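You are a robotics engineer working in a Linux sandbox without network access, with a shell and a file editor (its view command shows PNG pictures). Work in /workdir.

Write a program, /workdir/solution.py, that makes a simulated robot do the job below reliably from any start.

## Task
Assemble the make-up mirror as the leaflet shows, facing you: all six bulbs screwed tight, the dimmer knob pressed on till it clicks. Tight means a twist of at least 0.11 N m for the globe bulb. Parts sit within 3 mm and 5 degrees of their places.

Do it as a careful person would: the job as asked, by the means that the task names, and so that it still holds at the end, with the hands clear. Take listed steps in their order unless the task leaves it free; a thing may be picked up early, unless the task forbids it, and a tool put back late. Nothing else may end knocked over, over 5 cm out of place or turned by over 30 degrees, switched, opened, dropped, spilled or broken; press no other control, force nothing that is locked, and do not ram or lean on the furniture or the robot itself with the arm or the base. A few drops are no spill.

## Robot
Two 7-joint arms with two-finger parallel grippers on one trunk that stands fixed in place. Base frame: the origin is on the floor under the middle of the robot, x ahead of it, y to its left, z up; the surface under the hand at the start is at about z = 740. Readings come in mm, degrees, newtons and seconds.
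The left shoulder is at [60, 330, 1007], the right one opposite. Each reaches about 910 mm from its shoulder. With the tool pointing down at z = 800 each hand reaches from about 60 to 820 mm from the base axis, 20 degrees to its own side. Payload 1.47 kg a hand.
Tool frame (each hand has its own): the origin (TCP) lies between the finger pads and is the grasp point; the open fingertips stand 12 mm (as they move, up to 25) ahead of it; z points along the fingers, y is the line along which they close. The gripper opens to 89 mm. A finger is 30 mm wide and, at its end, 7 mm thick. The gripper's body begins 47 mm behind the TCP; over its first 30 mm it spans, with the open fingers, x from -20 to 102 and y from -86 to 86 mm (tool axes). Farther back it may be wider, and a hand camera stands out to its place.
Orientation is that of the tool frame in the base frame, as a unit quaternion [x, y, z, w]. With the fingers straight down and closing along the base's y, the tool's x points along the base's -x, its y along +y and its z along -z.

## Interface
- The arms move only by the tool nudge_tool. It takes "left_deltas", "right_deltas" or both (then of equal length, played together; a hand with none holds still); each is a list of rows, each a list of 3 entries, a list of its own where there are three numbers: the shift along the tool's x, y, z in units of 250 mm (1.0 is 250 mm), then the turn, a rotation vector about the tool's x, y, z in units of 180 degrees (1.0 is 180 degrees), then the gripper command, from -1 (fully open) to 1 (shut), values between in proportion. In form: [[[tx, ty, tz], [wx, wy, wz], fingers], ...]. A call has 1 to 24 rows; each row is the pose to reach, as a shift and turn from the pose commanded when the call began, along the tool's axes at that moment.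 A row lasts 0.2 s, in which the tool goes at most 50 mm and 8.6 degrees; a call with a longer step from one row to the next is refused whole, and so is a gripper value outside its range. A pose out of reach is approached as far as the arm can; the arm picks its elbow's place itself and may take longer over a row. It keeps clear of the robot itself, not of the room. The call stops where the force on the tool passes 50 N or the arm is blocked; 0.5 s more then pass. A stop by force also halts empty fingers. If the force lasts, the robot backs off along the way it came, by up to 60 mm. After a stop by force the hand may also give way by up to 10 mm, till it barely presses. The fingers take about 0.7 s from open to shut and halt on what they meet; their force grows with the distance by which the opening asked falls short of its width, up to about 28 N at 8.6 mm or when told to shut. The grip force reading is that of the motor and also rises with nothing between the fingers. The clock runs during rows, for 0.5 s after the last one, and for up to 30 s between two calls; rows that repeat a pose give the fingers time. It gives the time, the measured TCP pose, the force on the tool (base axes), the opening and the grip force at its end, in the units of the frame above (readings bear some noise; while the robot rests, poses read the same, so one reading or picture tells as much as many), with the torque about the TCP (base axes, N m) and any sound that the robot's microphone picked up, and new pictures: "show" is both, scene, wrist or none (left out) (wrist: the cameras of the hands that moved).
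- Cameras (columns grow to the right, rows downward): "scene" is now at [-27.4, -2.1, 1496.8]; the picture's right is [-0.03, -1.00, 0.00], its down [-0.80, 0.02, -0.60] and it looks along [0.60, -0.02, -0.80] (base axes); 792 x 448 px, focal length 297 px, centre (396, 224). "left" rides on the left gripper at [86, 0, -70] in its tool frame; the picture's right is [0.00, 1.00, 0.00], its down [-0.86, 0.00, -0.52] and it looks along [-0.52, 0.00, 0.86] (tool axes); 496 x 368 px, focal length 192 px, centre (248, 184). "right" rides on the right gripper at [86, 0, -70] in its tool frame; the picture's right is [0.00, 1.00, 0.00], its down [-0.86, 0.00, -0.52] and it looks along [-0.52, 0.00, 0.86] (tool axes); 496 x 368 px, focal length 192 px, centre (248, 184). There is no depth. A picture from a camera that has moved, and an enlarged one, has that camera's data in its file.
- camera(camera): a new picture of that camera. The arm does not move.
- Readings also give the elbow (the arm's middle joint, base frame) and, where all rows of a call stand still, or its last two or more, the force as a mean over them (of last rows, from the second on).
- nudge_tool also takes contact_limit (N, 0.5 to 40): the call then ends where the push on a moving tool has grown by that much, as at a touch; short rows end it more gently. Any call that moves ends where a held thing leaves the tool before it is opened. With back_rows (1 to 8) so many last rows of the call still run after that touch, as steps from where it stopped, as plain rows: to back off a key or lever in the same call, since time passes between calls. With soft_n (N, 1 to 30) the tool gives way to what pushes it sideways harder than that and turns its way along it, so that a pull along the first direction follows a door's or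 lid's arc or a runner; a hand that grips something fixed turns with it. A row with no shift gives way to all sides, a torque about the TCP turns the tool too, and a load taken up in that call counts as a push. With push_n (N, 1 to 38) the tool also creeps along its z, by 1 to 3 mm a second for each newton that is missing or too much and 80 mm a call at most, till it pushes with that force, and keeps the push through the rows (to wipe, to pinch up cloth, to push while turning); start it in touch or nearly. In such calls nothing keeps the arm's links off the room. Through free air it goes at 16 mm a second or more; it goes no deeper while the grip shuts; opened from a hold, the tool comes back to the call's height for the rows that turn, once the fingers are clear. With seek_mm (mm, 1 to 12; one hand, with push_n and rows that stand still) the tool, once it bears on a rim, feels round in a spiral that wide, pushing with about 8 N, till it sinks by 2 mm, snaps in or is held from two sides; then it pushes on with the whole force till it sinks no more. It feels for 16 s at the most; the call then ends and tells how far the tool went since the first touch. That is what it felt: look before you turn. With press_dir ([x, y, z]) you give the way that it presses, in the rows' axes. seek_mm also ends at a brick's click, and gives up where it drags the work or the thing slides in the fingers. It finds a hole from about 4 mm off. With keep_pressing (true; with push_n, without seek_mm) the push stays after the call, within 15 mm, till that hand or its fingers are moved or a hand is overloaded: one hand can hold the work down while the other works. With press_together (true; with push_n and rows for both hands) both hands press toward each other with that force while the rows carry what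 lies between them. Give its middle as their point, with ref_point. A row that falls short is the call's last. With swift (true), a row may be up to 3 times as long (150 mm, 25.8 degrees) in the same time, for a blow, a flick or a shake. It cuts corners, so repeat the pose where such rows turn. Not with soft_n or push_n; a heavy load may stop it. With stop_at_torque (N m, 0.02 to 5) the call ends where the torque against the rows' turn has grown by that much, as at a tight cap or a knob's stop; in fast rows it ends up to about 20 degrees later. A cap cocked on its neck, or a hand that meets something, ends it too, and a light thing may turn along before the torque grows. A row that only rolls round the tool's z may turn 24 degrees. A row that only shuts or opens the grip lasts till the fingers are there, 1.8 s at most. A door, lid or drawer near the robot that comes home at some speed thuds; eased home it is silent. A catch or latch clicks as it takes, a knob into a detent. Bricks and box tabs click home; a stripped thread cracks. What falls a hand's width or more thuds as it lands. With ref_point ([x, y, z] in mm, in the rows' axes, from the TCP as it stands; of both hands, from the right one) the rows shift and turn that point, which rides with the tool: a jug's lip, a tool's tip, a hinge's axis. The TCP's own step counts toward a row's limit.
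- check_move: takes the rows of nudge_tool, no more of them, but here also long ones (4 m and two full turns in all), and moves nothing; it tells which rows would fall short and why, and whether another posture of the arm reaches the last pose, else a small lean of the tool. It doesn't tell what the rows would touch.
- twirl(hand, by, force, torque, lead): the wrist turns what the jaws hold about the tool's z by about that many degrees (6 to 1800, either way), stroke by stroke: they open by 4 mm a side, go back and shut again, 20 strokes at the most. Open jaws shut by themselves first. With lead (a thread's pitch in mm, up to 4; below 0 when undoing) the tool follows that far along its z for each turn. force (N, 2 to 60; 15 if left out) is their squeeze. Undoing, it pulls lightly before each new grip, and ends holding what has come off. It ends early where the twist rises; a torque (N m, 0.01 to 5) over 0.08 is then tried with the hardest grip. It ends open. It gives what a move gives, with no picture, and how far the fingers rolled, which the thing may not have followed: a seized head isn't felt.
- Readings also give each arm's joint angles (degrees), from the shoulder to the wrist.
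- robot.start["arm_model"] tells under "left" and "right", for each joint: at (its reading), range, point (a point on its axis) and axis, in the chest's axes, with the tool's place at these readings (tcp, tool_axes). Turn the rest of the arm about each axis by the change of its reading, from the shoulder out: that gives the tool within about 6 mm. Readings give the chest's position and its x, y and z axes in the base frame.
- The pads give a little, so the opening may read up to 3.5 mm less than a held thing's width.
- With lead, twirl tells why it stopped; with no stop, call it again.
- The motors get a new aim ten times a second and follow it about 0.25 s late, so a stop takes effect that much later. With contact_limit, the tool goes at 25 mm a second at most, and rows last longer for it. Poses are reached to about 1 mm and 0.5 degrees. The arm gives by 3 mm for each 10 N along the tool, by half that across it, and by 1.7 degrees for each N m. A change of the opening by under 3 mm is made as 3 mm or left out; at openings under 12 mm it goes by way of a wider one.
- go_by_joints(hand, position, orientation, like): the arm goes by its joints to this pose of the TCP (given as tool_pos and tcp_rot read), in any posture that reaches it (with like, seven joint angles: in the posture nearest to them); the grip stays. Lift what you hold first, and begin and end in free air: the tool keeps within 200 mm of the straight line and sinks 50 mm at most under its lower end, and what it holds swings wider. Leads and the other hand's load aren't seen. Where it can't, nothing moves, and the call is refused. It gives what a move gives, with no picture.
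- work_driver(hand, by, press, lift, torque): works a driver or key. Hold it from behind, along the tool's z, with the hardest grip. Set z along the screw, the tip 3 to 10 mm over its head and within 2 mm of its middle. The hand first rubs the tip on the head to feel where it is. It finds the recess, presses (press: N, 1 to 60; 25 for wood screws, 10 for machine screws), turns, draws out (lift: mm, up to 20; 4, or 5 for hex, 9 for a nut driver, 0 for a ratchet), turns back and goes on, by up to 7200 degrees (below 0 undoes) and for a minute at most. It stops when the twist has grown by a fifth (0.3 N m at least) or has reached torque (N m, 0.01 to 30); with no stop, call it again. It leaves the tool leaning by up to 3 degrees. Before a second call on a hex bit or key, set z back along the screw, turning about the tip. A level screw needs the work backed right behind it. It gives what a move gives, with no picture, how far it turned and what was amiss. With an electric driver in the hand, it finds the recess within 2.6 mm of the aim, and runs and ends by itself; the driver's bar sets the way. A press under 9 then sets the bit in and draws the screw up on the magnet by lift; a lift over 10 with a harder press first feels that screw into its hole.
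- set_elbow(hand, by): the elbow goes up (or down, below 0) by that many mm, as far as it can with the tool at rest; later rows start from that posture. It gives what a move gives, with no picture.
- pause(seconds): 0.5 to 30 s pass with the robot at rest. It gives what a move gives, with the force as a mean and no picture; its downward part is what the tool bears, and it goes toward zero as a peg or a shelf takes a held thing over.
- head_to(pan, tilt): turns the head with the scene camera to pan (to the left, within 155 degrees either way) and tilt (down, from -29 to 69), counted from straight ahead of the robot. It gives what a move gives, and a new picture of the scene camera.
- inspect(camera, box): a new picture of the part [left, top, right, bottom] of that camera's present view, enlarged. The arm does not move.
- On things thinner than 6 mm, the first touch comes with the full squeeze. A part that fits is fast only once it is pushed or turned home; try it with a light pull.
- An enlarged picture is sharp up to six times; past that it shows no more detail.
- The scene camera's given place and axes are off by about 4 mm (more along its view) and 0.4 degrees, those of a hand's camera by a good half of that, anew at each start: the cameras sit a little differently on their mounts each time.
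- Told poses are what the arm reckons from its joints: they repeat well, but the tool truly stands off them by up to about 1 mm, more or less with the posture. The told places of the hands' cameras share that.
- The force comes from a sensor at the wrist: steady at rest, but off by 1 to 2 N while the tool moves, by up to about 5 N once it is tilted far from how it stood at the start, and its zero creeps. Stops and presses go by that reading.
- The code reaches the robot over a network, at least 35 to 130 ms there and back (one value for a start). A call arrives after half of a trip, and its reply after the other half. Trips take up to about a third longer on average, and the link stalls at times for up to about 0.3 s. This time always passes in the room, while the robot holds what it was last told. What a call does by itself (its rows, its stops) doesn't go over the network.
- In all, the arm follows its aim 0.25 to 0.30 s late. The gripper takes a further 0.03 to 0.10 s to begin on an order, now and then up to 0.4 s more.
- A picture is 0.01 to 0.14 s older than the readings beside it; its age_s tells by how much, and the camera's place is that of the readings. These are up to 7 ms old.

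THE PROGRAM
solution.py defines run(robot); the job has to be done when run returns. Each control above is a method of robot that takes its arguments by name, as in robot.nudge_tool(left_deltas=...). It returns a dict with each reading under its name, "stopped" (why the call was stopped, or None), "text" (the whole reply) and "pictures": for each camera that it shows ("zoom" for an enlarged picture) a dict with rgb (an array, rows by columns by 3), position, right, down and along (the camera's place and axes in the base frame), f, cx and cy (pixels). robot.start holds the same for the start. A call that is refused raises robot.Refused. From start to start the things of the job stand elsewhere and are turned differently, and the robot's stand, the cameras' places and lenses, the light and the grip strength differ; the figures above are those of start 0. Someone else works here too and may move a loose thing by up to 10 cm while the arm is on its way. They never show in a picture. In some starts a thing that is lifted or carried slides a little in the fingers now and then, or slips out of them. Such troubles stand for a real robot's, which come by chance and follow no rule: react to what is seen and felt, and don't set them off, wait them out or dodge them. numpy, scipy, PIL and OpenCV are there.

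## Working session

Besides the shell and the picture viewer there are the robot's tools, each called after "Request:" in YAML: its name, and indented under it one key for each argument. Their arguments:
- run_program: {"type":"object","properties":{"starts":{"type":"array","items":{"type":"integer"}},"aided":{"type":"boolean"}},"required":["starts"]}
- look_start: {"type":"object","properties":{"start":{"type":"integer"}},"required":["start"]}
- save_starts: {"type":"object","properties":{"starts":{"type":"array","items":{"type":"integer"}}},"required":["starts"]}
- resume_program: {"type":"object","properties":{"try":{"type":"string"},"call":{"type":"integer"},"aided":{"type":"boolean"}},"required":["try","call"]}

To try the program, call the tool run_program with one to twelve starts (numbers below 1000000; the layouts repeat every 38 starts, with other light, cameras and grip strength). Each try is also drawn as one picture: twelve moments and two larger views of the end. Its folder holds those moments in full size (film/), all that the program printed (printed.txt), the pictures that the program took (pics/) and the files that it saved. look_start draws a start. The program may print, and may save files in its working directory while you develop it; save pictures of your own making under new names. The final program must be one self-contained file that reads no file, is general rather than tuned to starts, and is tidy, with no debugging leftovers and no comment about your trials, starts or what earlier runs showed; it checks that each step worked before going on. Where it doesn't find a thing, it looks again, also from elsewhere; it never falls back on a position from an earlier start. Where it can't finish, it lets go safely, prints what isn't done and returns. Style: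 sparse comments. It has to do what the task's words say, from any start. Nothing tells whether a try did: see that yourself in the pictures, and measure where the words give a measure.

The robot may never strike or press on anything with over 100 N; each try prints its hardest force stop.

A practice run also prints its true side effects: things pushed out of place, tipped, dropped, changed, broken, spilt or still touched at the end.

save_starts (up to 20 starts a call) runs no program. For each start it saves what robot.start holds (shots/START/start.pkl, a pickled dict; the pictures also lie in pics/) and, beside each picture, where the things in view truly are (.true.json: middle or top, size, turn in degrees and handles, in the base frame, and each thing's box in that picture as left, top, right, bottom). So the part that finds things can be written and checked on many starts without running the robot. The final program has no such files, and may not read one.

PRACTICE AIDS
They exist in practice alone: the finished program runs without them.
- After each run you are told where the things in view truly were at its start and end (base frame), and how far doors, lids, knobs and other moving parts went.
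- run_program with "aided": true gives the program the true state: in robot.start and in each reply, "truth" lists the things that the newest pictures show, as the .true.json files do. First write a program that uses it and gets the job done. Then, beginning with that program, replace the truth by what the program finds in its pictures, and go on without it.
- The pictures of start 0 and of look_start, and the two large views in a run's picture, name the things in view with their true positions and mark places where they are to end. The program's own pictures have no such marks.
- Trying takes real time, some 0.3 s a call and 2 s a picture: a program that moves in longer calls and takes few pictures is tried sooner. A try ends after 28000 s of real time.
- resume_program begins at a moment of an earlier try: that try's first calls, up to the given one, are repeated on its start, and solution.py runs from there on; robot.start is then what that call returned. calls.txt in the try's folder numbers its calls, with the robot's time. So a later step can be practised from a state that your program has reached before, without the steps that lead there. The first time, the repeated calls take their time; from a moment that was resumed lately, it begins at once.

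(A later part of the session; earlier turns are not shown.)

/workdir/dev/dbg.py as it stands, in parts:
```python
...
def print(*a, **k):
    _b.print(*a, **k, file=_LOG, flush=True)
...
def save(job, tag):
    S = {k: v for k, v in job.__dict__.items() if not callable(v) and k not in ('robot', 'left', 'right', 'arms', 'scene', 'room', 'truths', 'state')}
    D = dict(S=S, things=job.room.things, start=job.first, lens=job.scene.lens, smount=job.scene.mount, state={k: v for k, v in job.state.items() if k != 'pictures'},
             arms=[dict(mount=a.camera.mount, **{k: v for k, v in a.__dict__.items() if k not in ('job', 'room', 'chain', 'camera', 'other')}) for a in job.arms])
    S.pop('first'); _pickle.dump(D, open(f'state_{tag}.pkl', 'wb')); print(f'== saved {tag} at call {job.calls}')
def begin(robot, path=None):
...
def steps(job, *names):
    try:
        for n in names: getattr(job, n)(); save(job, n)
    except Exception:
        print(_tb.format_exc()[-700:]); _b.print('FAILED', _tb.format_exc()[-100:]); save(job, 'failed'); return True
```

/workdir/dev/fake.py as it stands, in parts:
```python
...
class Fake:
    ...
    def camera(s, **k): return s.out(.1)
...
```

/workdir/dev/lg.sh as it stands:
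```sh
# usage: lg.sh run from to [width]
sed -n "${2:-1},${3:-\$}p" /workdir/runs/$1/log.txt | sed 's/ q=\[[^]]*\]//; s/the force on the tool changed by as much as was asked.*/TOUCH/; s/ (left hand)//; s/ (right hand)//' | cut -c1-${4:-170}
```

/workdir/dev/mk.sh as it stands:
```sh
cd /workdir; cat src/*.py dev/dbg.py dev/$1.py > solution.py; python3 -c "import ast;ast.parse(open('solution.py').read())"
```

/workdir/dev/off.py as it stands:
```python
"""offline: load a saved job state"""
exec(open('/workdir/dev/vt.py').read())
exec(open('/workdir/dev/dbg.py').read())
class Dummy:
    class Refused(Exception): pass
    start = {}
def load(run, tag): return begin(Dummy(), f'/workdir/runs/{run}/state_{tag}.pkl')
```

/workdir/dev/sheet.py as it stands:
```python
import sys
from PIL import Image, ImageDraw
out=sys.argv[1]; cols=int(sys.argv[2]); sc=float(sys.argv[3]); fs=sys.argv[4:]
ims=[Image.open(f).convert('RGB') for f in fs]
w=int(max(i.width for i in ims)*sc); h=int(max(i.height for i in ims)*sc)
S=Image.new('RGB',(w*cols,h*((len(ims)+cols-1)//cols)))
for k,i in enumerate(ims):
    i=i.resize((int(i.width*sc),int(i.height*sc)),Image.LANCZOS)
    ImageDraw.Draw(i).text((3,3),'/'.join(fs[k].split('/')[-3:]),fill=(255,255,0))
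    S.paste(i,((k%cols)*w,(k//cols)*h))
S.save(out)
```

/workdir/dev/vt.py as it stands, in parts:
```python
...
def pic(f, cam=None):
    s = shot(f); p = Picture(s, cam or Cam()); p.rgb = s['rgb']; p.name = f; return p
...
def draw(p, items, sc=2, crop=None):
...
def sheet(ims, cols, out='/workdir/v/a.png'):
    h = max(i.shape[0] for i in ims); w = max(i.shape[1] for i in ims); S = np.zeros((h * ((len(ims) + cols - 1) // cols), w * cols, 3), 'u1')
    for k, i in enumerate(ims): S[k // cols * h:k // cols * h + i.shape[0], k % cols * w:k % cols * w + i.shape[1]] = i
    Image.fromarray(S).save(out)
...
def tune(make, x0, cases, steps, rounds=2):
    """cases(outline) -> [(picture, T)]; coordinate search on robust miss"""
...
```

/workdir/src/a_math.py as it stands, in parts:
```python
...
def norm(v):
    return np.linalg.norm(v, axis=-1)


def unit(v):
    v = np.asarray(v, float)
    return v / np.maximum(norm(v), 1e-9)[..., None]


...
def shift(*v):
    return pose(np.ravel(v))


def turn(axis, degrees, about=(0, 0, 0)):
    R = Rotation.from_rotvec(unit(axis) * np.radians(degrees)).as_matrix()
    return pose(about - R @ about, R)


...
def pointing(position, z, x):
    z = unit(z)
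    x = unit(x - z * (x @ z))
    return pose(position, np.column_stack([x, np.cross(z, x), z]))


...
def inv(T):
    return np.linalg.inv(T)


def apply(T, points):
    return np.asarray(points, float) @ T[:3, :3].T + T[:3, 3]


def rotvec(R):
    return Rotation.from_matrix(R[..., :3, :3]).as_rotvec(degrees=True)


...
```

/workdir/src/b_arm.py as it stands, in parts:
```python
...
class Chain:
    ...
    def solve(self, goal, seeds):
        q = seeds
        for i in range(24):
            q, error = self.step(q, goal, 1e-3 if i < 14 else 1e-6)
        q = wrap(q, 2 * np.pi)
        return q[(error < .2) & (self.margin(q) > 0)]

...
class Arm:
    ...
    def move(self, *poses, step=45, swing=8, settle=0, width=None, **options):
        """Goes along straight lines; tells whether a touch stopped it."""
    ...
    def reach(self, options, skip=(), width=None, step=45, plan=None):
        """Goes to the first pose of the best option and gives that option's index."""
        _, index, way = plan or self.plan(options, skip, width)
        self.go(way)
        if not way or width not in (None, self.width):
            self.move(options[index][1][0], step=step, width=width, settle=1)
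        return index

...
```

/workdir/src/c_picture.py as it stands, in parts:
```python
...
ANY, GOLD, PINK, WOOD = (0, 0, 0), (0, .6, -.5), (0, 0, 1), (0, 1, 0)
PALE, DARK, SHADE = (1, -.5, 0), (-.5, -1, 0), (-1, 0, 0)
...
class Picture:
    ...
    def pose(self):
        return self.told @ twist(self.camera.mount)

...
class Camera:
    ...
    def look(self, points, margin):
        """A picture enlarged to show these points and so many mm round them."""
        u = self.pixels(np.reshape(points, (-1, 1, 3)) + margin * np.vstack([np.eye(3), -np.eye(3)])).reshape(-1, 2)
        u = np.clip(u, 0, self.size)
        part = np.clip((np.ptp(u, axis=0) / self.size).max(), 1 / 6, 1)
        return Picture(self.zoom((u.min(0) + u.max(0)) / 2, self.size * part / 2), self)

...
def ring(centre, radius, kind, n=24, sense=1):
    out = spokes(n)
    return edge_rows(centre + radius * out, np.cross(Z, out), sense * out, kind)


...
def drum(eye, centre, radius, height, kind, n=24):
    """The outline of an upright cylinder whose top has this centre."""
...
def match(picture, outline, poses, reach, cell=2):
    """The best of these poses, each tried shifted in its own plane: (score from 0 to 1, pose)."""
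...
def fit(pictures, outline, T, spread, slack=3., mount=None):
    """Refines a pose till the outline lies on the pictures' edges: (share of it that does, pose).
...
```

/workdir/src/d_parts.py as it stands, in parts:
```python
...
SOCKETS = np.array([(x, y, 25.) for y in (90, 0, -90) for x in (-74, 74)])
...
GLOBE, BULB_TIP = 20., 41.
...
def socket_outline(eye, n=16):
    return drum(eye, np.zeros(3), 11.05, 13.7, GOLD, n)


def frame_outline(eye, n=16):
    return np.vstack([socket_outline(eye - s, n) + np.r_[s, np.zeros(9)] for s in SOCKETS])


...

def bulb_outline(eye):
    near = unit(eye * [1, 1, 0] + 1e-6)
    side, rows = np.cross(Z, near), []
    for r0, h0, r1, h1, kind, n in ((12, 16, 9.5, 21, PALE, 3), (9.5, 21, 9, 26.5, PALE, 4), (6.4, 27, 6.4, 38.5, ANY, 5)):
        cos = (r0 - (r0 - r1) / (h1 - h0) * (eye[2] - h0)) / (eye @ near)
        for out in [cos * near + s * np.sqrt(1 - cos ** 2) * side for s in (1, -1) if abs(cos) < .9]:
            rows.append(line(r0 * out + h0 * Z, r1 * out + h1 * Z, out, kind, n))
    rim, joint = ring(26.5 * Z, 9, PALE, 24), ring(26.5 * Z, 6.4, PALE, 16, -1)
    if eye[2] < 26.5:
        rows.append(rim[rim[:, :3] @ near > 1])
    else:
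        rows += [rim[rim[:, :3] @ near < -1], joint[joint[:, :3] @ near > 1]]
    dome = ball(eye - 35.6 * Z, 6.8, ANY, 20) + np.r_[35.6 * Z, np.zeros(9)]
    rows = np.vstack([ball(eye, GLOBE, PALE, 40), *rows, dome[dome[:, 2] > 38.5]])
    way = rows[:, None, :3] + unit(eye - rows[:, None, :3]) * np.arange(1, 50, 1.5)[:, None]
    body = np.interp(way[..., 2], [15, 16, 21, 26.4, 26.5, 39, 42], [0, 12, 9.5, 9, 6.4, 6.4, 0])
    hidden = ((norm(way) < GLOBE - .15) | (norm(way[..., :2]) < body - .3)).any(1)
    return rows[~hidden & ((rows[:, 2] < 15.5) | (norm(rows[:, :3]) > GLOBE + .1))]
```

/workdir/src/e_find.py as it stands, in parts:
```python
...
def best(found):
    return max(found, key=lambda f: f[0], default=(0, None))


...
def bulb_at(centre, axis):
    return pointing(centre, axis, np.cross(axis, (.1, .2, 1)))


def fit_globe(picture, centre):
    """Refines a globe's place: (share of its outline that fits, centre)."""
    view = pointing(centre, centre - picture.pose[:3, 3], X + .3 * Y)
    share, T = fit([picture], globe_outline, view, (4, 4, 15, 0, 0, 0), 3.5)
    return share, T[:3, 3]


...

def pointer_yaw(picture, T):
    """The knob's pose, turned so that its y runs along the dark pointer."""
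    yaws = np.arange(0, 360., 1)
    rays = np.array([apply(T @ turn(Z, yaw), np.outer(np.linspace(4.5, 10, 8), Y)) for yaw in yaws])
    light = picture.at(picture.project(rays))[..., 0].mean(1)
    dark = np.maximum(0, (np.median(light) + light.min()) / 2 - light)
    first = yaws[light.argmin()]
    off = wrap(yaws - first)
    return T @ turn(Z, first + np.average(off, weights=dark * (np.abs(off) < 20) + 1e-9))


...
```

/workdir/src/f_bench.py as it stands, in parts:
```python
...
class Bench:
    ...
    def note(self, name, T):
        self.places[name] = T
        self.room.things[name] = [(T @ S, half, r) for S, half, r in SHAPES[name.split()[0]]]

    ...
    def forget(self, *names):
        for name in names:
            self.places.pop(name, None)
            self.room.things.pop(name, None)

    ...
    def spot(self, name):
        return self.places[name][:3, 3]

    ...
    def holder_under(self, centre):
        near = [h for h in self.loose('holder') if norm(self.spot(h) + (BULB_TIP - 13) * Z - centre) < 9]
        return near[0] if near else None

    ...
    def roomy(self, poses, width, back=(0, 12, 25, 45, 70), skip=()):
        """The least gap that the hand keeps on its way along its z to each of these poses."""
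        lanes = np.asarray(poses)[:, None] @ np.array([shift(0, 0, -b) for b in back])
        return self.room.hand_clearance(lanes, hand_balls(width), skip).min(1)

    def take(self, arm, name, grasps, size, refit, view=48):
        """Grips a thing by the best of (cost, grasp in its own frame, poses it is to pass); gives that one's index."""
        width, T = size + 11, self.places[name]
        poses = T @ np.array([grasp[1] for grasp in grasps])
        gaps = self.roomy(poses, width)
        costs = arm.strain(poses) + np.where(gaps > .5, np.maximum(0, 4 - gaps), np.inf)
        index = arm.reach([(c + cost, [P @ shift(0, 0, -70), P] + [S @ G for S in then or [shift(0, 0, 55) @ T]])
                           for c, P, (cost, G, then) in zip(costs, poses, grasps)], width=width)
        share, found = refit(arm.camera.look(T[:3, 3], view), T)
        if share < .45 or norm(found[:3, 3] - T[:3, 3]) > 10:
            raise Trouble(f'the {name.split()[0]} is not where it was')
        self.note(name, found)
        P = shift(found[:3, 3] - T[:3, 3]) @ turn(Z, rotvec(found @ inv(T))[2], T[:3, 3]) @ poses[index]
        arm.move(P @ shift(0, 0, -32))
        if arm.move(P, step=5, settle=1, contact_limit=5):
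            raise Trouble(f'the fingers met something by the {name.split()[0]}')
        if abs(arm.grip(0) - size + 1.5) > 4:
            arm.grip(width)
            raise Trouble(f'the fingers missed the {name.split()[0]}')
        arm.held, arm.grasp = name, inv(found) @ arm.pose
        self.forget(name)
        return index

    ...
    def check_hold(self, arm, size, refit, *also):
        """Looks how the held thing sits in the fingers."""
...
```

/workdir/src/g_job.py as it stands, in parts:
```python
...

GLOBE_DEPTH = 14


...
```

```bash
cd /workdir && cat > src/j_bulbs.py <<'E'

    # -- 5: the bulbs

    def fetch_bulb(self, arm, name):
        """Takes a standing bulb end on and draws it out of its holder."""
        floor = self.spot(self.holder_under(self.spot(name))) - 13 * Z

        def refit(picture, T):
            share, centre = fit_globe(picture, match(picture, globe_outline, [shift(T[:3, 3])], 12, 1)[1][:3, 3])
            leans = norm((centre - floor)[:2]) > 2
            return share, pointing(centre, floor - centre if leans else -Z, T[:3, 0])

        self.note(name, bulb_at(floor + BULB_TIP * Z, -Z))
        grasps = [(0, turn(Z, roll) @ shift(0, 0, -END_DEPTH), None) for roll in range(0, 360, 15)]
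        self.take(arm, name, grasps, 2 * GLOBE, refit, square=True)
        arm.move(arm.pose @ shift(0, 0, -20), arm.pose @ shift(0, 0, -70), step=20, settle=1)
        self.check_bulb(arm)

    def check_bulb(self, arm):
        picture = self.check_hold(arm, 2 * GLOBE, fit_bulb)
        B = inv(arm.grasp)
        arm.grasp = inv(pointing(B[:3, 3], B[:3, 2], X))
        return picture

    def sweeps(self, arm, M):
        """(cost, first roll, span) of the strokes that the hand has room for at a socket."""
        rolls = np.arange(0, 675, 15)
        gaps = self.roomy([facing(M, TIGHT + END_DEPTH, roll) for roll in rolls], 50, skip=('frame', *self.lit))
        return [(3000 / span + max(0, 12 - gap) / 3, first, span) for span in (300, 255, 210, 165) for first in rolls[:24]
                for gap in [gaps[(rolls >= first) & (rolls <= first + span)].min()] if gap > 4]

    def see_socket(self, arm, M):
        """Finds a socket's mouth from two sides; the hand rolls back by a quarter turn."""
        pictures, sums = [], np.zeros((3, 4))
        for _ in range(2):
            if pictures:
                arm.roll(-88)
            pictures.append(arm.camera.look(M[:3, 3], 32))
            arm.camera.look(M[:3, 3], 130)
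            eye = pictures[-1].pose[:3, 3]
            ray = unit(match(pictures[-1], mouth_outline, [M], 16, 1)[1][:3, 3] - eye)
            sums += (np.eye(3) - np.outer(ray, ray)) @ np.c_[np.eye(3), eye]
        return fit(pictures, mouth_outline, pose(np.linalg.solve(sums[:, :3], sums[:, 3]), M[:3, :3]), (2, 2, 2, 0, 0, 0), 2)

    def gap_to(self, arm, M):
        """Where the socket's mouth is seen, in the held bulb's frame, if it lies on the bulb's axis."""
        picture = arm.camera.look(apply(arm.load, 25 * Z), 30)
        found = best(match(picture, socket_outline, [facing(arm.load, d, 0)], 0, .5) for d in np.arange(22, 50, .5))
        share, T = fit([picture], socket_outline, found[1], (1, 1, 3, 0, 0, 0), 1.5)
        return share, apply(inv(arm.load), T[:3, 3])

    def fit_bulb(self, arm, name, k):
        self.fetch_bulb(arm, name)
        M = self.places['frame'] @ shift(SOCKETS[k])
        sweeps = self.sweeps(arm, M)
        ways = [(cost, [facing(M, out, first + roll) @ arm.grasp for out, roll in
                        ((85, 88), (85, 0), (35, 0), (35, span / 2), (TIGHT, span))]) for cost, first, span in sweeps]
        _, first, span = sweeps[arm.reach(ways)]
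        print('sweep', first, span)
        share, N = self.see_socket(arm, M)
        print('socket', share, apply(inv(M), N[:3, 3]))
        M = N
        self.check_bulb(arm)
        save(self, 'before'); self.M, self.first_roll, self.span = M, first, span; save(self, 'before')
        arm.move(facing(M, 48, first) @ arm.grasp, step=15, settle=1)
        self.check_bulb(arm)
        for out in (42, 38, 35, 32):
            arm.move(facing(M, out, first) @ arm.grasp, step=1.5, settle=2)
            print('gap', out, self.gap_to(arm, M))
        save(self, 'in')
        for roll in range(0, span, 60):
            arm.move(*[facing(M, 32 - r / 160, first + r) @ arm.grasp for r in (roll, min(span, roll + 60))], settle=2, stop_at_torque=.1)
            print('gap', roll, self.gap_to(arm, M))
        P = arm.pose
        for pull in (5, 10):
            arm.move(P @ shift(0, 0, -pull), step=1.5, settle=2, contact_limit=3)
            print('pull', pull, self.gap_to(arm, M))
        save(self, 'pulled')
E
python3 - <<'E'
import re
p='/workdir/src/g_job.py'; s=open(p).read()
s=s.replace('''GLOBE_DEPTH = 14
''','''# How far ahead of the TCP a globe's centre is held: from the side, and end on.
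GLOBE_DEPTH, END_DEPTH = 14, 8
# How far a globe's centre stands out from the socket's mouth.
LOOSE, TIGHT = 35, 27.5


def facing(T, out, roll):
    """A pose on a thing's z axis that points back at it."""
    return T @ pointing(out * Z, -Z, Y) @ turn(Z, roll)
''')
open(p,'w').write(s)
p='/workdir/src/f_bench.py'; s=open(p).read()
s=s.replace("def take(self, arm, name, grasps, size, refit, view=48):","def take(self, arm, name, grasps, size, refit, view=48, square=False):")
s=s.replace('''        P = shift(found[:3, 3] - T[:3, 3]) @ turn(Z, rotvec(found @ inv(T))[2], T[:3, 3]) @ poses[index]
''','''        moved = found @ inv(T)
        P = (moved if square else shift(found[:3, 3] - T[:3, 3]) @ turn(Z, rotvec(moved)[2], T[:3, 3])) @ poses[index]
''')
open(p,'w').write(s)
p='/workdir/src/d_parts.py'; s=open(p).read()
s=s.replace('''def frame_outline(''','''def mouth_outline(eye):
    return np.vstack([socket_outline(eye, 32), ring(np.zeros(3), 8.1, SHADE, 24)])


def frame_outline(''')
open(p,'w').write(s)
E
cat > dev/e13.py <<'E'
def run(robot):
    job = begin(robot, '/workdir/runs/022_start0/state_framed.pkl'); job.forget('bulb 29'); job.lit = []
    job.go = lambda: job.fit_bulb(job.right, 'bulb 28', 1)
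    steps(job, 'go')
E
sh dev/mk.sh e13
```

```text
(no output)
```

Request:
resume_program:
  try: "022_start0"
  call: 205
  aided: true

```text
start 0: the program ran to its end; ended at 384 s after 38 calls; force stops 0; side effects: bm bulb5 is still touched; picture: runs/023_start0/film.png
truly, at the start (base frame, mm): mirror foot middle [672.0, 16.0, 767.0], turned -113.0 degrees; mirror frame middle [435.0, 36.0, 789.0], turned -2.0 degrees; ring dish middle [582.0, 330.0, 761.0], turned -88.0 degrees; dimmer knob middle [565.0, -215.0, 757.0], turned -179.0 degrees; globe bulb middle [352.0, 247.0, 756.0], turned 23.0 degrees; globe bulb middle [514.0, 334.0, 764.0], turned -65.0 degrees; globe bulb middle [576.0, 245.0, 766.0], turned 118.0 degrees; globe bulb middle [625.0, -181.0, 764.0], turned 157.0 degrees; globe bulb middle [554.0, -101.0, 756.0], turned 68.0 degrees; globe bulb middle [386.0, -377.0, 756.0], turned 124.0 degrees; grey bulb board middle [554.0, 299.0, 750.0], turned -88.0 degrees; black bulb board middle [555.0, -235.0, 750.0], turned -90.0 degrees; frame rest middle [434.0, 32.0, 756.0], turned -92.0 degrees; bulb mirror leaflet middle [815.0, 420.0, 873.0], turned -92.0 degrees
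truly, at the end (base frame, mm): mirror foot middle [605.0, 21.0, 767.0], turned -90.0 degrees; mirror frame middle [627.0, 20.0, 913.0], turned -90.0 degrees; ring dish middle [587.0, 81.0, 773.0], turned -116.0 degrees; dimmer knob middle [584.0, -45.0, 770.0], turned -92.0 degrees; globe bulb middle [352.0, 247.0, 756.0], turned 23.0 degrees; globe bulb middle [514.0, 334.0, 764.0], turned -65.0 degrees; globe bulb middle [576.0, 245.0, 766.0], turned 118.0 degrees; globe bulb middle [587.0, -54.0, 1034.0], turned 90.0 degrees; globe bulb middle [386.0, -377.0, 756.0], turned 124.0 degrees; frame rest middle [434.0, 31.0, 756.0], turned -92.0 degrees; black bulb board middle [554.0, -234.0, 750.0], turned -90.0 degrees; grey bulb board middle [554.0, 299.0, 750.0], turned -88.0 degrees
```

```bash
cd /workdir && sh dev/lg.sh 023_start0 1 200 200; ls runs/023_start0/pics
```

```text
>> fit_bulb right bulb 28
>> take right bulb 28
#206 t=337.4 nudg9 R  p=[479.9 -201.8 868.4] F=[0.2 0.0 0.4] T=[0.00 0.02 0.01] op=50.7 
#208 t=338.6 nudg1 R  p=[480.5 -205.7 830.2] F=[-0.3 0.1 0.0] T=[-0.01 -0.04 0.01] op=50.7 
#209 t=340.8 nudg8 R contact_limit=5 p=[480.3 -205.7 798.2] F=[0.4 0.2 0.2] T=[-0.02 0.07 0.02] op=50.7 
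#210 t=341.9 nudg1 R  p=[480.2 -205.7 798.2] F=[0.3 0.0 0.5] T=[-0.02 0.08 0.01] op=39.2 
   grasp [-0.3 0.1 8.3] axis [-0.01 0.00 1.00] tool [0.01 0.00 -1.00]
#211 t=343.5 nudg5 R  p=[479.6 -206.1 867.6] F=[-0.1 0.1 -0.2] T=[-0.01 -0.01 0.01] op=39.2 
>> check_hold right
   grasp [-0.0 -0.3 7.7] axis [-0.01 -0.00 1.00]
    bulb 28 at [479.0 -205.6 849.3] err [1.0 -0.6 1.3] yaw -26.6/-31.0 tilt 0.6/0 (#212)
#213 t=354.8 go_b R  p=[517.6 -53.1 1034.8] F=[-0.1 -0.5 -0.3] T=[-0.10 -0.01 0.02] op=39.2 
sweep 60 300
#216 t=356.8 nudg5 R  p=[517.2 -53.4 1034.3] F=[-0.1 -0.3 -0.2] T=[-0.11 0.00 -0.01] op=39.2 
socket 0.46774193548387094 [-0.19 -0.73 -2.2 ]
>> check_hold right
   grasp [-0.3 0.1 8.3] axis [0.00 0.01 1.00]
    bulb 28 at [535.5 -53.2 1033.9] err [-1.5 -1.2 -0.1] yaw -90.0/-90.0 tilt 89.0/89 (#219)
== saved before at call 219
== saved before at call 219
#220 t=358.8 nudg4 R  p=[556.4 -53.2 1033.8] F=[-0.2 0.0 -0.1] T=[-0.11 0.01 -0.06] op=39.2 
>> check_hold right
   grasp [-0.2 0.3 8.3] axis [-0.00 0.00 1.00]
    bulb 28 at [574.7 -52.8 1033.7] err [-1.3 -1.8 -0.3] yaw -89.4/-89.0 tilt 90.4/90 (#221)
#222 t=361.0 nudg7 R  p=[562.7 -53.0 1033.5] F=[-0.3 -0.2 -0.3] T=[-0.12 -0.02 -0.06] op=39.2 
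gap 42 (np.float64(0.35294117647058826), array([ 0.3 ,  0.11, 40.52]))
#224 t=363.0 nudg5 R  p=[565.8 -53.9 1034.5] F=[-0.8 -0.9 2.8] T=[-0.11 0.04 -0.04] op=39.2 
gap 38 (np.float64(0.6842105263157895), array([ 0.58,  0.33, 36.01]))
#226 t=365.0 nudg5 R  p=[569.1 -53.7 1035.4] F=[-2.9 -2.7 5.3] T=[-0.12 0.12 -0.17] op=39.2 
gap 35 (np.float64(0.7368421052631579), array([ 0.4 ,  0.32, 35.79]))
#228 t=366.9 nudg5 R  p=[572.8 -53.7 1036.0] F=[-4.7 -4.8 11.2] T=[-0.08 0.36 -0.17] op=39.2 
gap 32 (np.float64(0.6842105263157895), array([ 0.19,  0.68, 35.23]))
== saved in at call 229
#230 t=370.0 nudg11 R stop_at_torque=0.1 p=[573.7 -53.9 1034.6] F=[-2.9 -4.1 11.2] T=[-0.12 -0.03 -0.16] op=39.2 
gap 0 (np.float64(0.07142857142857142), array([ 0.1 ,  0.24, 50.28]))
#232 t=371.2 nudg11 R stop_at_torque=0.1 p=[573.6 -54.1 1034.7] F=[-1.3 -1.0 2.4] T=[-0.09 0.11 -0.06] op=39.2 stopped in row 2: the torque grew by the amount asked; the commanded pose is now the meas
gap 60 (np.float64(0.07142857142857142), array([ 0.11,  0.27, 50.35]))
#234 t=375.8 nudg18 R stop_at_torque=0.1 p=[572.1 -52.4 1033.9] F=[-3.1 -1.7 4.4] T=[-0.14 0.25 -0.24] op=39.2 
gap 120 (np.float64(0.42105263157894735), array([ 0.25, -0.35, 36.62]))
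#236 t=379.0 nudg11 R stop_at_torque=0.1 p=[575.2 -52.9 1035.4] F=[-2.2 -0.9 5.3] T=[-0.13 0.06 0.00] op=39.2 
gap 180 (np.float64(0.5), array([ 0.18, -0.75, 32.83]))
#238 t=380.4 nudg11 R stop_at_torque=0.1 p=[574.0 -52.5 1035.4] F=[-0.8 0.4 1.5] T=[-0.08 -0.07 -0.10] op=39.2 stopped in row 3: the torque grew by the amount asked; the commanded pose is now the meas
gap 240 (np.float64(0.6666666666666666), array([ 0.33, -0.91, 32.66]))
#240 t=382.6 nudg6 R contact_limit=3 p=[570.2 -53.2 1034.3] F=[0.7 0.3 -0.6] T=[-0.09 -0.04 -0.04] op=39.2 stopped in row 6: TOUCH
pull 5 (np.float64(0.6190476190476191), array([ 0.4 , -0.63, 33.65]))
#242 t=384.3 nudg7 R contact_limit=3 p=[568.4 -53.9 1034.0] F=[0.8 0.3 -1.3] T=[-0.12 -0.13 -0.05] op=39.2 stopped in row 4: TOUCH
pull 10 (np.float64(0.38095238095238093), array([ 0.05, -0.43, 34.61]))
== saved pulled at call 243
== saved go at call 243
245_zoom.json
245_zoom.png
250_zoom.json
250_zoom.png
253_zoom.json
253_zoom.png
254_zoom.json
254_zoom.png
256_zoom.json
256_zoom.png
257_zoom.json
257_zoom.png
258_zoom.json
258_zoom.png
260_zoom.json
260_zoom.png
262_zoom.json
262_zoom.png
264_zoom.json
264_zoom.png
266_zoom.json
266_zoom.png
268_zoom.json
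268_zoom.png
270_zoom.json
270_zoom.png
272_zoom.json
272_zoom.png
275_zoom.json
275_zoom.png
277_zoom.json
277_zoom.png
279_zoom.json
279_zoom.png
281_zoom.json
281_zoom.png
283_zoom.json
283_zoom.png
```

```bash
cd /workdir && P=runs/023_start0/pics; python3 dev/sheet.py v/a.png 4 0.8 $P/245_zoom.png $P/250_zoom.png $P/253_zoom.png $P/254_zoom.png $P/256_zoom.png $P/257_zoom.png $P/258_zoom.png $P/260_zoom.png $P/262_zoom.png $P/264_zoom.png $P/266_zoom.png $P/268_zoom.png $P/270_zoom.png $P/272_zoom.png $P/275_zoom.png $P/277_zoom.png $P/279_zoom.png $P/281_zoom.png $P/283_zoom.png
```

```text
(no output)
```

View /workdir/v/a.png

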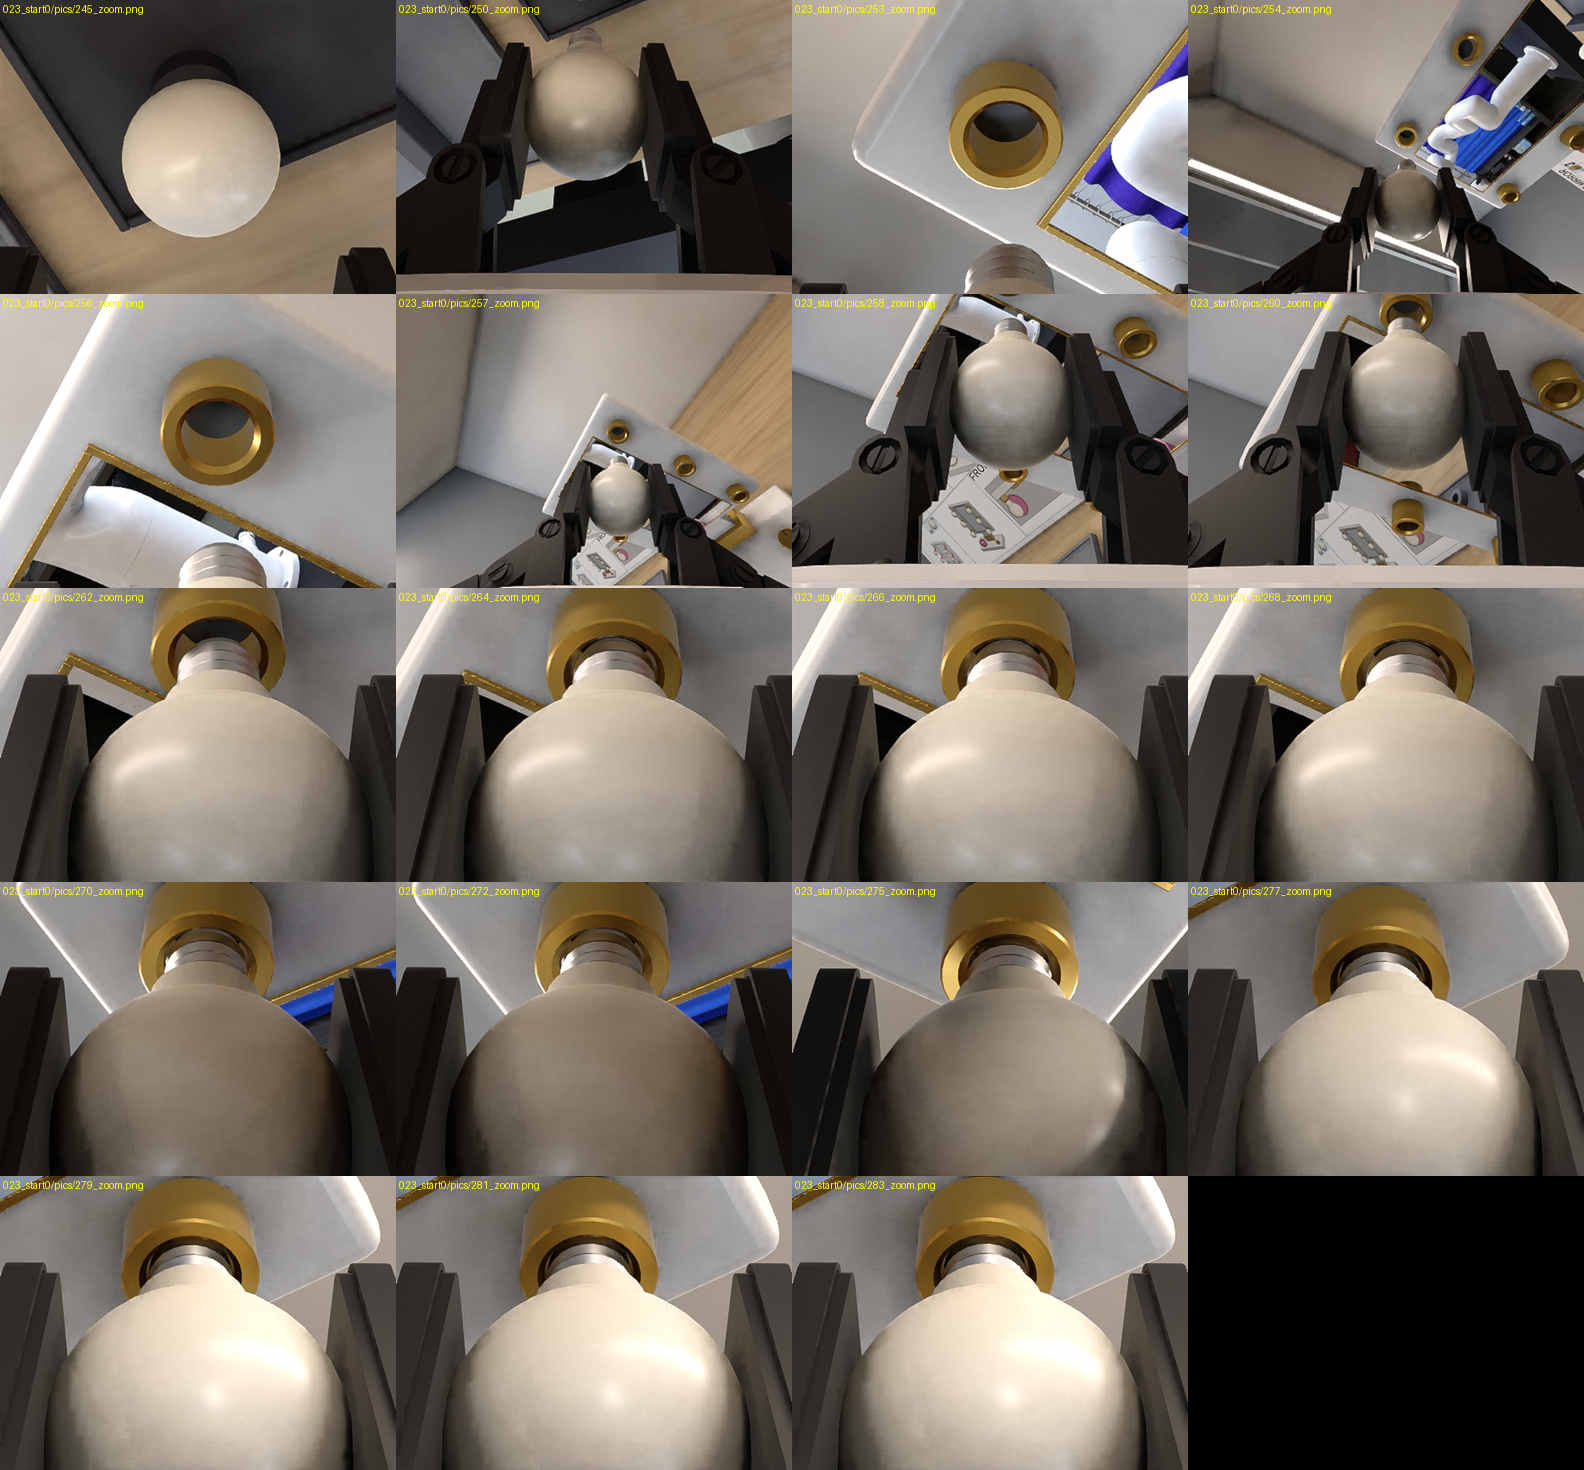

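```bash
cd /workdir && sed -n 30,80p dev/vt.py; cat > dev/t8.py <<'E'
exec(open('/workdir/dev/off.py').read())
job = load('023_start0', 'before'); cam = job.right.camera; M = job.M
P = [pic(f'runs/023_start0/pics/{n}_zoom.png', cam) for n in (253, 256)]
sheet([draw(p, [(mouth_outline, M)], 3, 700) for p in P], 2)
E
python3 dev/t8.py
```

```text
    Z_ = zooms(d); T = json.load(open(d + '/truth.json')); names = [l.split(None, 2)[2].strip() for l in open(d + '/log.txt') if l.startswith('PIC')]
    st = int(d.split('start')[-1]); cams = {'left': Cam(), 'right': Cam()}; out = dict(truth=T, cal={'left': [], 'right': []}, close=[], cams=cams, scene=[f for f in Z_[:4]])
    c = [t for t in T if t['name'] == 'mirror frame'][0]; k = 4
    nl = sum(1 for n in names if 'foot' not in n and json.loads(n[n.index('['):])[1] > c['centre'][1])
    for h, ns in (('left', names[:nl]), ('right', names[nl:])):
        out['cal'][h] = [pic(f, cams[h]) for f in Z_[k:k + 3]]; k += 3
        for n in ns:
            cc = json.loads(n[n.index('['):]); out['close'].append(([t for t in T if t['centre'] == cc][0], pic(Z_[k], cams[h]))); k += 1
    out['F'] = flat(*c['centre'][:2], 781, c['yaw']) @ shift(0, 31, 0); return out
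def misses(p, outline, T, window=1.5):
    """signed edge misses in mm (outward +), edges"""
    edges, u, normals = p.trace(outline(p.eye(T)), T); k = p.f / apply(inv(p.pose) @ T, edges[:, :3])[:, 2]
    m, b = p.edges_near(u, normals, edges[:, 9:], max(3, window * k.mean()))
    return m / k, b, edges
def tune(make, x0, cases, steps, rounds=2):
    """cases(outline) -> [(picture, T)]; coordinate search on robust miss"""
    def cost(x):
        o = make(*x); m = np.concatenate([misses(p, o, T)[0] for p, T in cases(o)]); return np.mean(1 - np.exp(-(m / .5) ** 2)), np.median(np.abs(m))
    x = np.array(x0, float); best = cost(x)
    for r in range(rounds):
        for i in range(len(x)):
            for sg in (1, -1):
                while steps[i]:
                    y = x.copy(); y[i] += sg * steps[i] / (r + 1); c = cost(y)
                    if c[0] < best[0] - 1e-3: x, best = y, c
                    else: break
        print(x, best)
    return x
def surveys():
    Ss = [survey(d) for d in sorted(glob.glob('/workdir/runs/010*'))]
    for S in Ss:
        for hd in ('left', 'right'):
            P = S['cal'][hd]; fit(P, frame_outline, S['F'], (8, 8, .7, .1, .1, 2), 6, mount=(2.5, 2.5, 5, .25, .25, .25))
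    return Ss
def tpose(t):
    c = t['centre']; n = t['name']
    if 'foot' in n: return flat(c[0], c[1], TABLE, t['yaw'])
    if 'knob' in n or 'dish' in n: return flat(c[0], c[1], t['foot_top_z'][1], t['yaw'])
    if 'board' in n: return flat(c[0], c[1], BOARD_TOP, t['yaw'] + 90)
def mosaic(files, f=900):
    shots = [shot(x) for x in files]; W, H = 1650, 760; middle = np.array([825., 330]); canvas = np.full((H, W, 3), 110, np.uint8)
    for sh in sorted(shots, key=lambda s: s['f']):
        s = f / sh['f']; place = np.c_[s * np.eye(2), middle - .5 - s * (np.array([sh['cx'], sh['cy']]) - .5)]
        cv2.warpAffine(sh['rgb'], place, (W, H), canvas, borderMode=cv2.BORDER_TRANSPARENT)
    p = Picture({**shots[0], 'rgb': canvas, 'f': f, 'cx': middle[0], 'cy': middle[1]}, Cam()); p.rgb = canvas; return p
def overviews():
    for d in sorted(glob.glob('/workdir/runs/010*')) + [x for x in sorted(glob.glob('/workdir/runs/009*')) if int(x.split('start')[1]) not in (1, 6, 11, 14)]:
        yield d, mosaic(zooms(d)[:4]), json.load(open(d + '/truth.json'))
```

View /workdir/v/a.png

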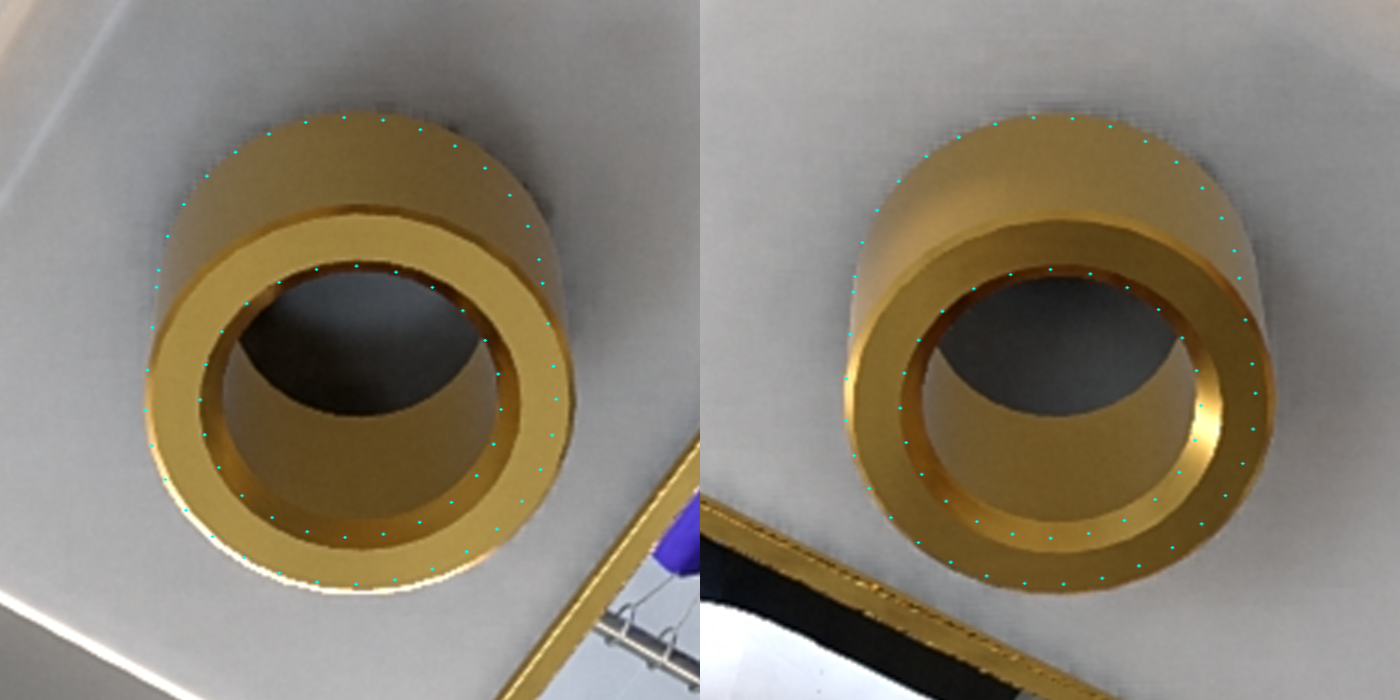

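```bash
cd /workdir && cat > dev/t8.py <<'E'
exec(open('/workdir/dev/off.py').read())
job = load('023_start0', 'before'); cam = job.right.camera; M = job.M
P = [pic(f'runs/023_start0/pics/{n}_zoom.png', cam) for n in (253, 256)]
def make(R, c, h, r1, r2, d2, fl):
    def o(eye):
        lip, floor = ring(-d2 * Z, r2, GOLD, 24, -1), ring(-fl * Z, r2, GOLD, 24, -1)
        near = unit(eye * [1, 1, 0])
        return np.vstack([drum(eye, -c * Z, R, h - c, GOLD, 32), ring(np.zeros(3), r1, ANY, 24), lip[lip[:, :3] @ near > .55 * r2], floor[floor[:, :3] @ near < -.55 * r2]])
    return o
def cases(o):
    return [(p, fit([p], o, M, (2, 2, 2, 0, 0, 0), 1.5)[1]) for p in P]
x = tune(make, (11.5, .6, 14, 8.7, 7.5, 1.2, 14), cases, (0, .2, .4, .1, .1, .2, .4), 3)
o = make(*x); C = cases(o)
for p, T in C: print(apply(inv(M), T[:3, 3]), fit([p], o, M, (2, 2, 2, 0, 0, 0), 1.5)[0])
print(fit(P, o, M, (2, 2, 2, 0, 0, 0), 1.5)[0], apply(inv(M), fit(P, o, M, (2, 2, 2, 0, 0, 0), 1.5)[1][:3, 3]))
sheet([draw(p, [(o, T)], 3, 700) for p, T in C], 2)
E
python3 dev/t8.py
```

```text
[11.5  0.4 14.   8.7  7.4  1.4 14.4] (np.float64(0.0883918309943441), np.float64(0.052144082965344965))
[11.5  0.4 14.   8.7  7.4  1.4 14.4] (np.float64(0.0883918309943441), np.float64(0.052144082965344965))
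[11.5  0.4 14.   8.7  7.4  1.4 14.4] (np.float64(0.0883918309943441), np.float64(0.052144082965344965))
[-0.66 -0.01 -0.31] 1.0
[ 0.1  -0.56  0.36] 0.9736842105263158
0.8223684210526315 [-0.29 -0.35  0.47]
```

View /workdir/v/a.png

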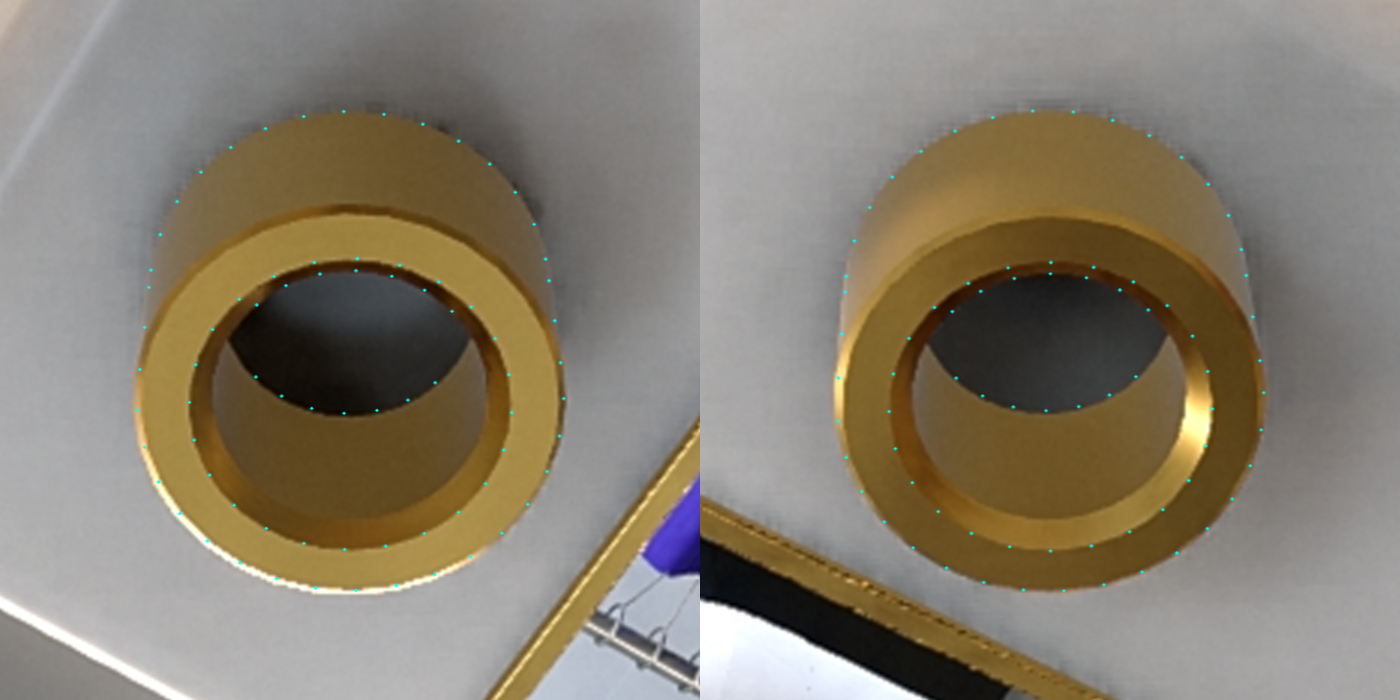

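```bash
cd /workdir && python3 - <<'E'
p='/workdir/src/d_parts.py'; s=open(p).read()
s=s.replace('''def mouth_outline(eye):
    return np.vstack([socket_outline(eye, 32), ring(np.zeros(3), 8.1, SHADE, 24)])


''','''def mouth_outline(eye):
    """A socket seen from close by."""
    near = unit(eye * [1, 1, 0])
    lip, floor = ring(-1.4 * Z, 7.4, GOLD, 24, -1), ring(-14.4 * Z, 7.4, GOLD, 24, -1)
    return np.vstack([drum(eye, -.4 * Z, 11.5, 13.6, GOLD, 32), ring(np.zeros(3), 8.7, ANY, 24),
                      lip[lip[:, :3] @ near > 4], floor[floor[:, :3] @ near < -4]])


def collar_outline(out):
    """What is seen of a socket past a bulb whose globe stands so far out."""
    def outline(eye):
        rows = np.vstack([drum(eye, -.4 * Z, 11.5, 13.6, GOLD, 40), ring(np.zeros(3), 8.7, ANY, 32)])
        return rows[~behind_bulb(out * Z + rows[:, :3] * [1, 1, -1], out * Z + eye * [1, 1, -1], .8)]
    return outline


''')
s=s.replace('''    way = rows[:, None, :3] + unit(eye - rows[:, None, :3]) * np.arange(1, 50, 1.5)[:, None]
    body = np.interp(way[..., 2], [15, 16, 21, 26.4, 26.5, 39, 42], [0, 12, 9.5, 9, 6.4, 6.4, 0])
    hidden = ((norm(way) < GLOBE - .15) | (norm(way[..., :2]) < body - .3)).any(1)
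    return rows[~hidden & ''','''    return rows[~behind_bulb(rows[:, :3], eye, -.3) & ''')
s=s.replace('''def bulb_outline(eye):''','''def behind_bulb(points, eye, margin):
    way = points[:, None] + unit(eye - points[:, None]) * np.arange(1, 60, 1.5)[:, None]
    body = np.interp(way[..., 2], [15, 16, 21, 26.4, 26.5, 39, 42, 43], [0, 12, 9.5, 9, 6.4, 6.4, 0, -1])
    return ((norm(way) < GLOBE + margin / 2) | (norm(way[..., :2]) < body + margin)).any(1)


def bulb_outline(eye):''')
open(p,'w').write(s)
p='/workdir/src/e_find.py'; s=open(p).read()
s=s.replace('''def pointer_yaw(''','''def fit_collar(picture, B):
    """Finds the socket that a bulb points into: (share, its mouth's place in the bulb's frame)."""
    def collar(out):
        return B @ shift(0, 0, out) @ turn(X, 180)
    out = max(np.arange(25, 47, .5), key=lambda out: match(picture, collar_outline(out), [collar(out)], 1, .5)[0])
    M = match(picture, collar_outline(out), [collar(out)], 2, .5)[1]
    share, M = fit([picture], collar_outline(out), M, (1, 1, 2, 0, 0, 0), 1.2)
    return share, apply(inv(B), M[:3, 3])


def pointer_yaw(''')
open(p,'w').write(s)
E
cat > dev/t8.py <<'E'
exec(open('/workdir/dev/off.py').read())
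job = load('023_start0', 'in'); arm = job.right; cam = arm.camera; ims = []
for n in (262, 264, 266, 268, 270, 272, 275, 277, 279, 281, 283):
    p = pic(f'runs/023_start0/pics/{n}_zoom.png', cam); B = p.told @ inv(cam.offset) @ inv(arm.grasp)
    t = time.time(); share, m = fit_collar(p, B); t = time.time() - t
    s2, B2 = fit_bulb(p, B)
    print(n, f'{share:.2f}', m, f'{t:.2f}', f'{s2:.2f}', apply(inv(B), B2[:3, 3]), (inv(B) @ B2)[:3, 2])
    ims.append(draw(p, [(collar_outline(m[2]), B @ shift(m) @ turn(X, 180))], 2, 380))
sheet(ims, 4)
E
python3 dev/t8.py
```

```text
262 1.00 [ 0.25  0.42 40.88] 0.11 0.56 [-0.27  0.29 -0.31] [ 0.01 -0.01  1.  ]
264 0.91 [-1.62  0.41 38.05] 0.11 0.60 [-0.33  0.24 -0.19] [0.01 0.   1.  ]
266 0.89 [-1.78  0.4  37.8 ] 0.11 0.57 [-0.32  0.25 -0.26] [0. 0. 1.]
268 0.88 [-1.83  0.91 37.27] 0.11 0.62 [-0.44  0.24 -0.28] [-0.    0.01  1.  ]
270 0.72 [ 0.87  1.6  34.24] 0.11 0.42 [ 0.1  -0.7   0.03] [-0.01  0.08  1.  ]
272 0.75 [ 0.82  1.56 34.25] 0.10 0.42 [-0.01 -0.51 -0.2 ] [-0.    0.07  1.  ]
275 0.98 [-1.01  0.24 35.81] 0.11 0.38 [-0.49 -0.77 -0.61] [0.02 0.03 1.  ]
277 0.96 [-1.85 -0.54 34.38] 0.11 0.50 [-0.61 -0.48 -0.19] [-0.03  0.01  1.  ]
279 0.95 [-1.76 -0.6  34.42] 0.11 0.55 [-0.63 -0.59 -0.17] [-0.03  0.02  1.  ]
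281 1.00 [-1.54 -0.55 34.41] 0.11 0.55 [-0.66 -0.45 -0.24] [-0.02  0.    1.  ]
283 1.00 [-1.55 -0.55 34.51] 0.11 0.55 [-0.66 -0.47 -0.21] [-0.02  0.    1.  ]
```

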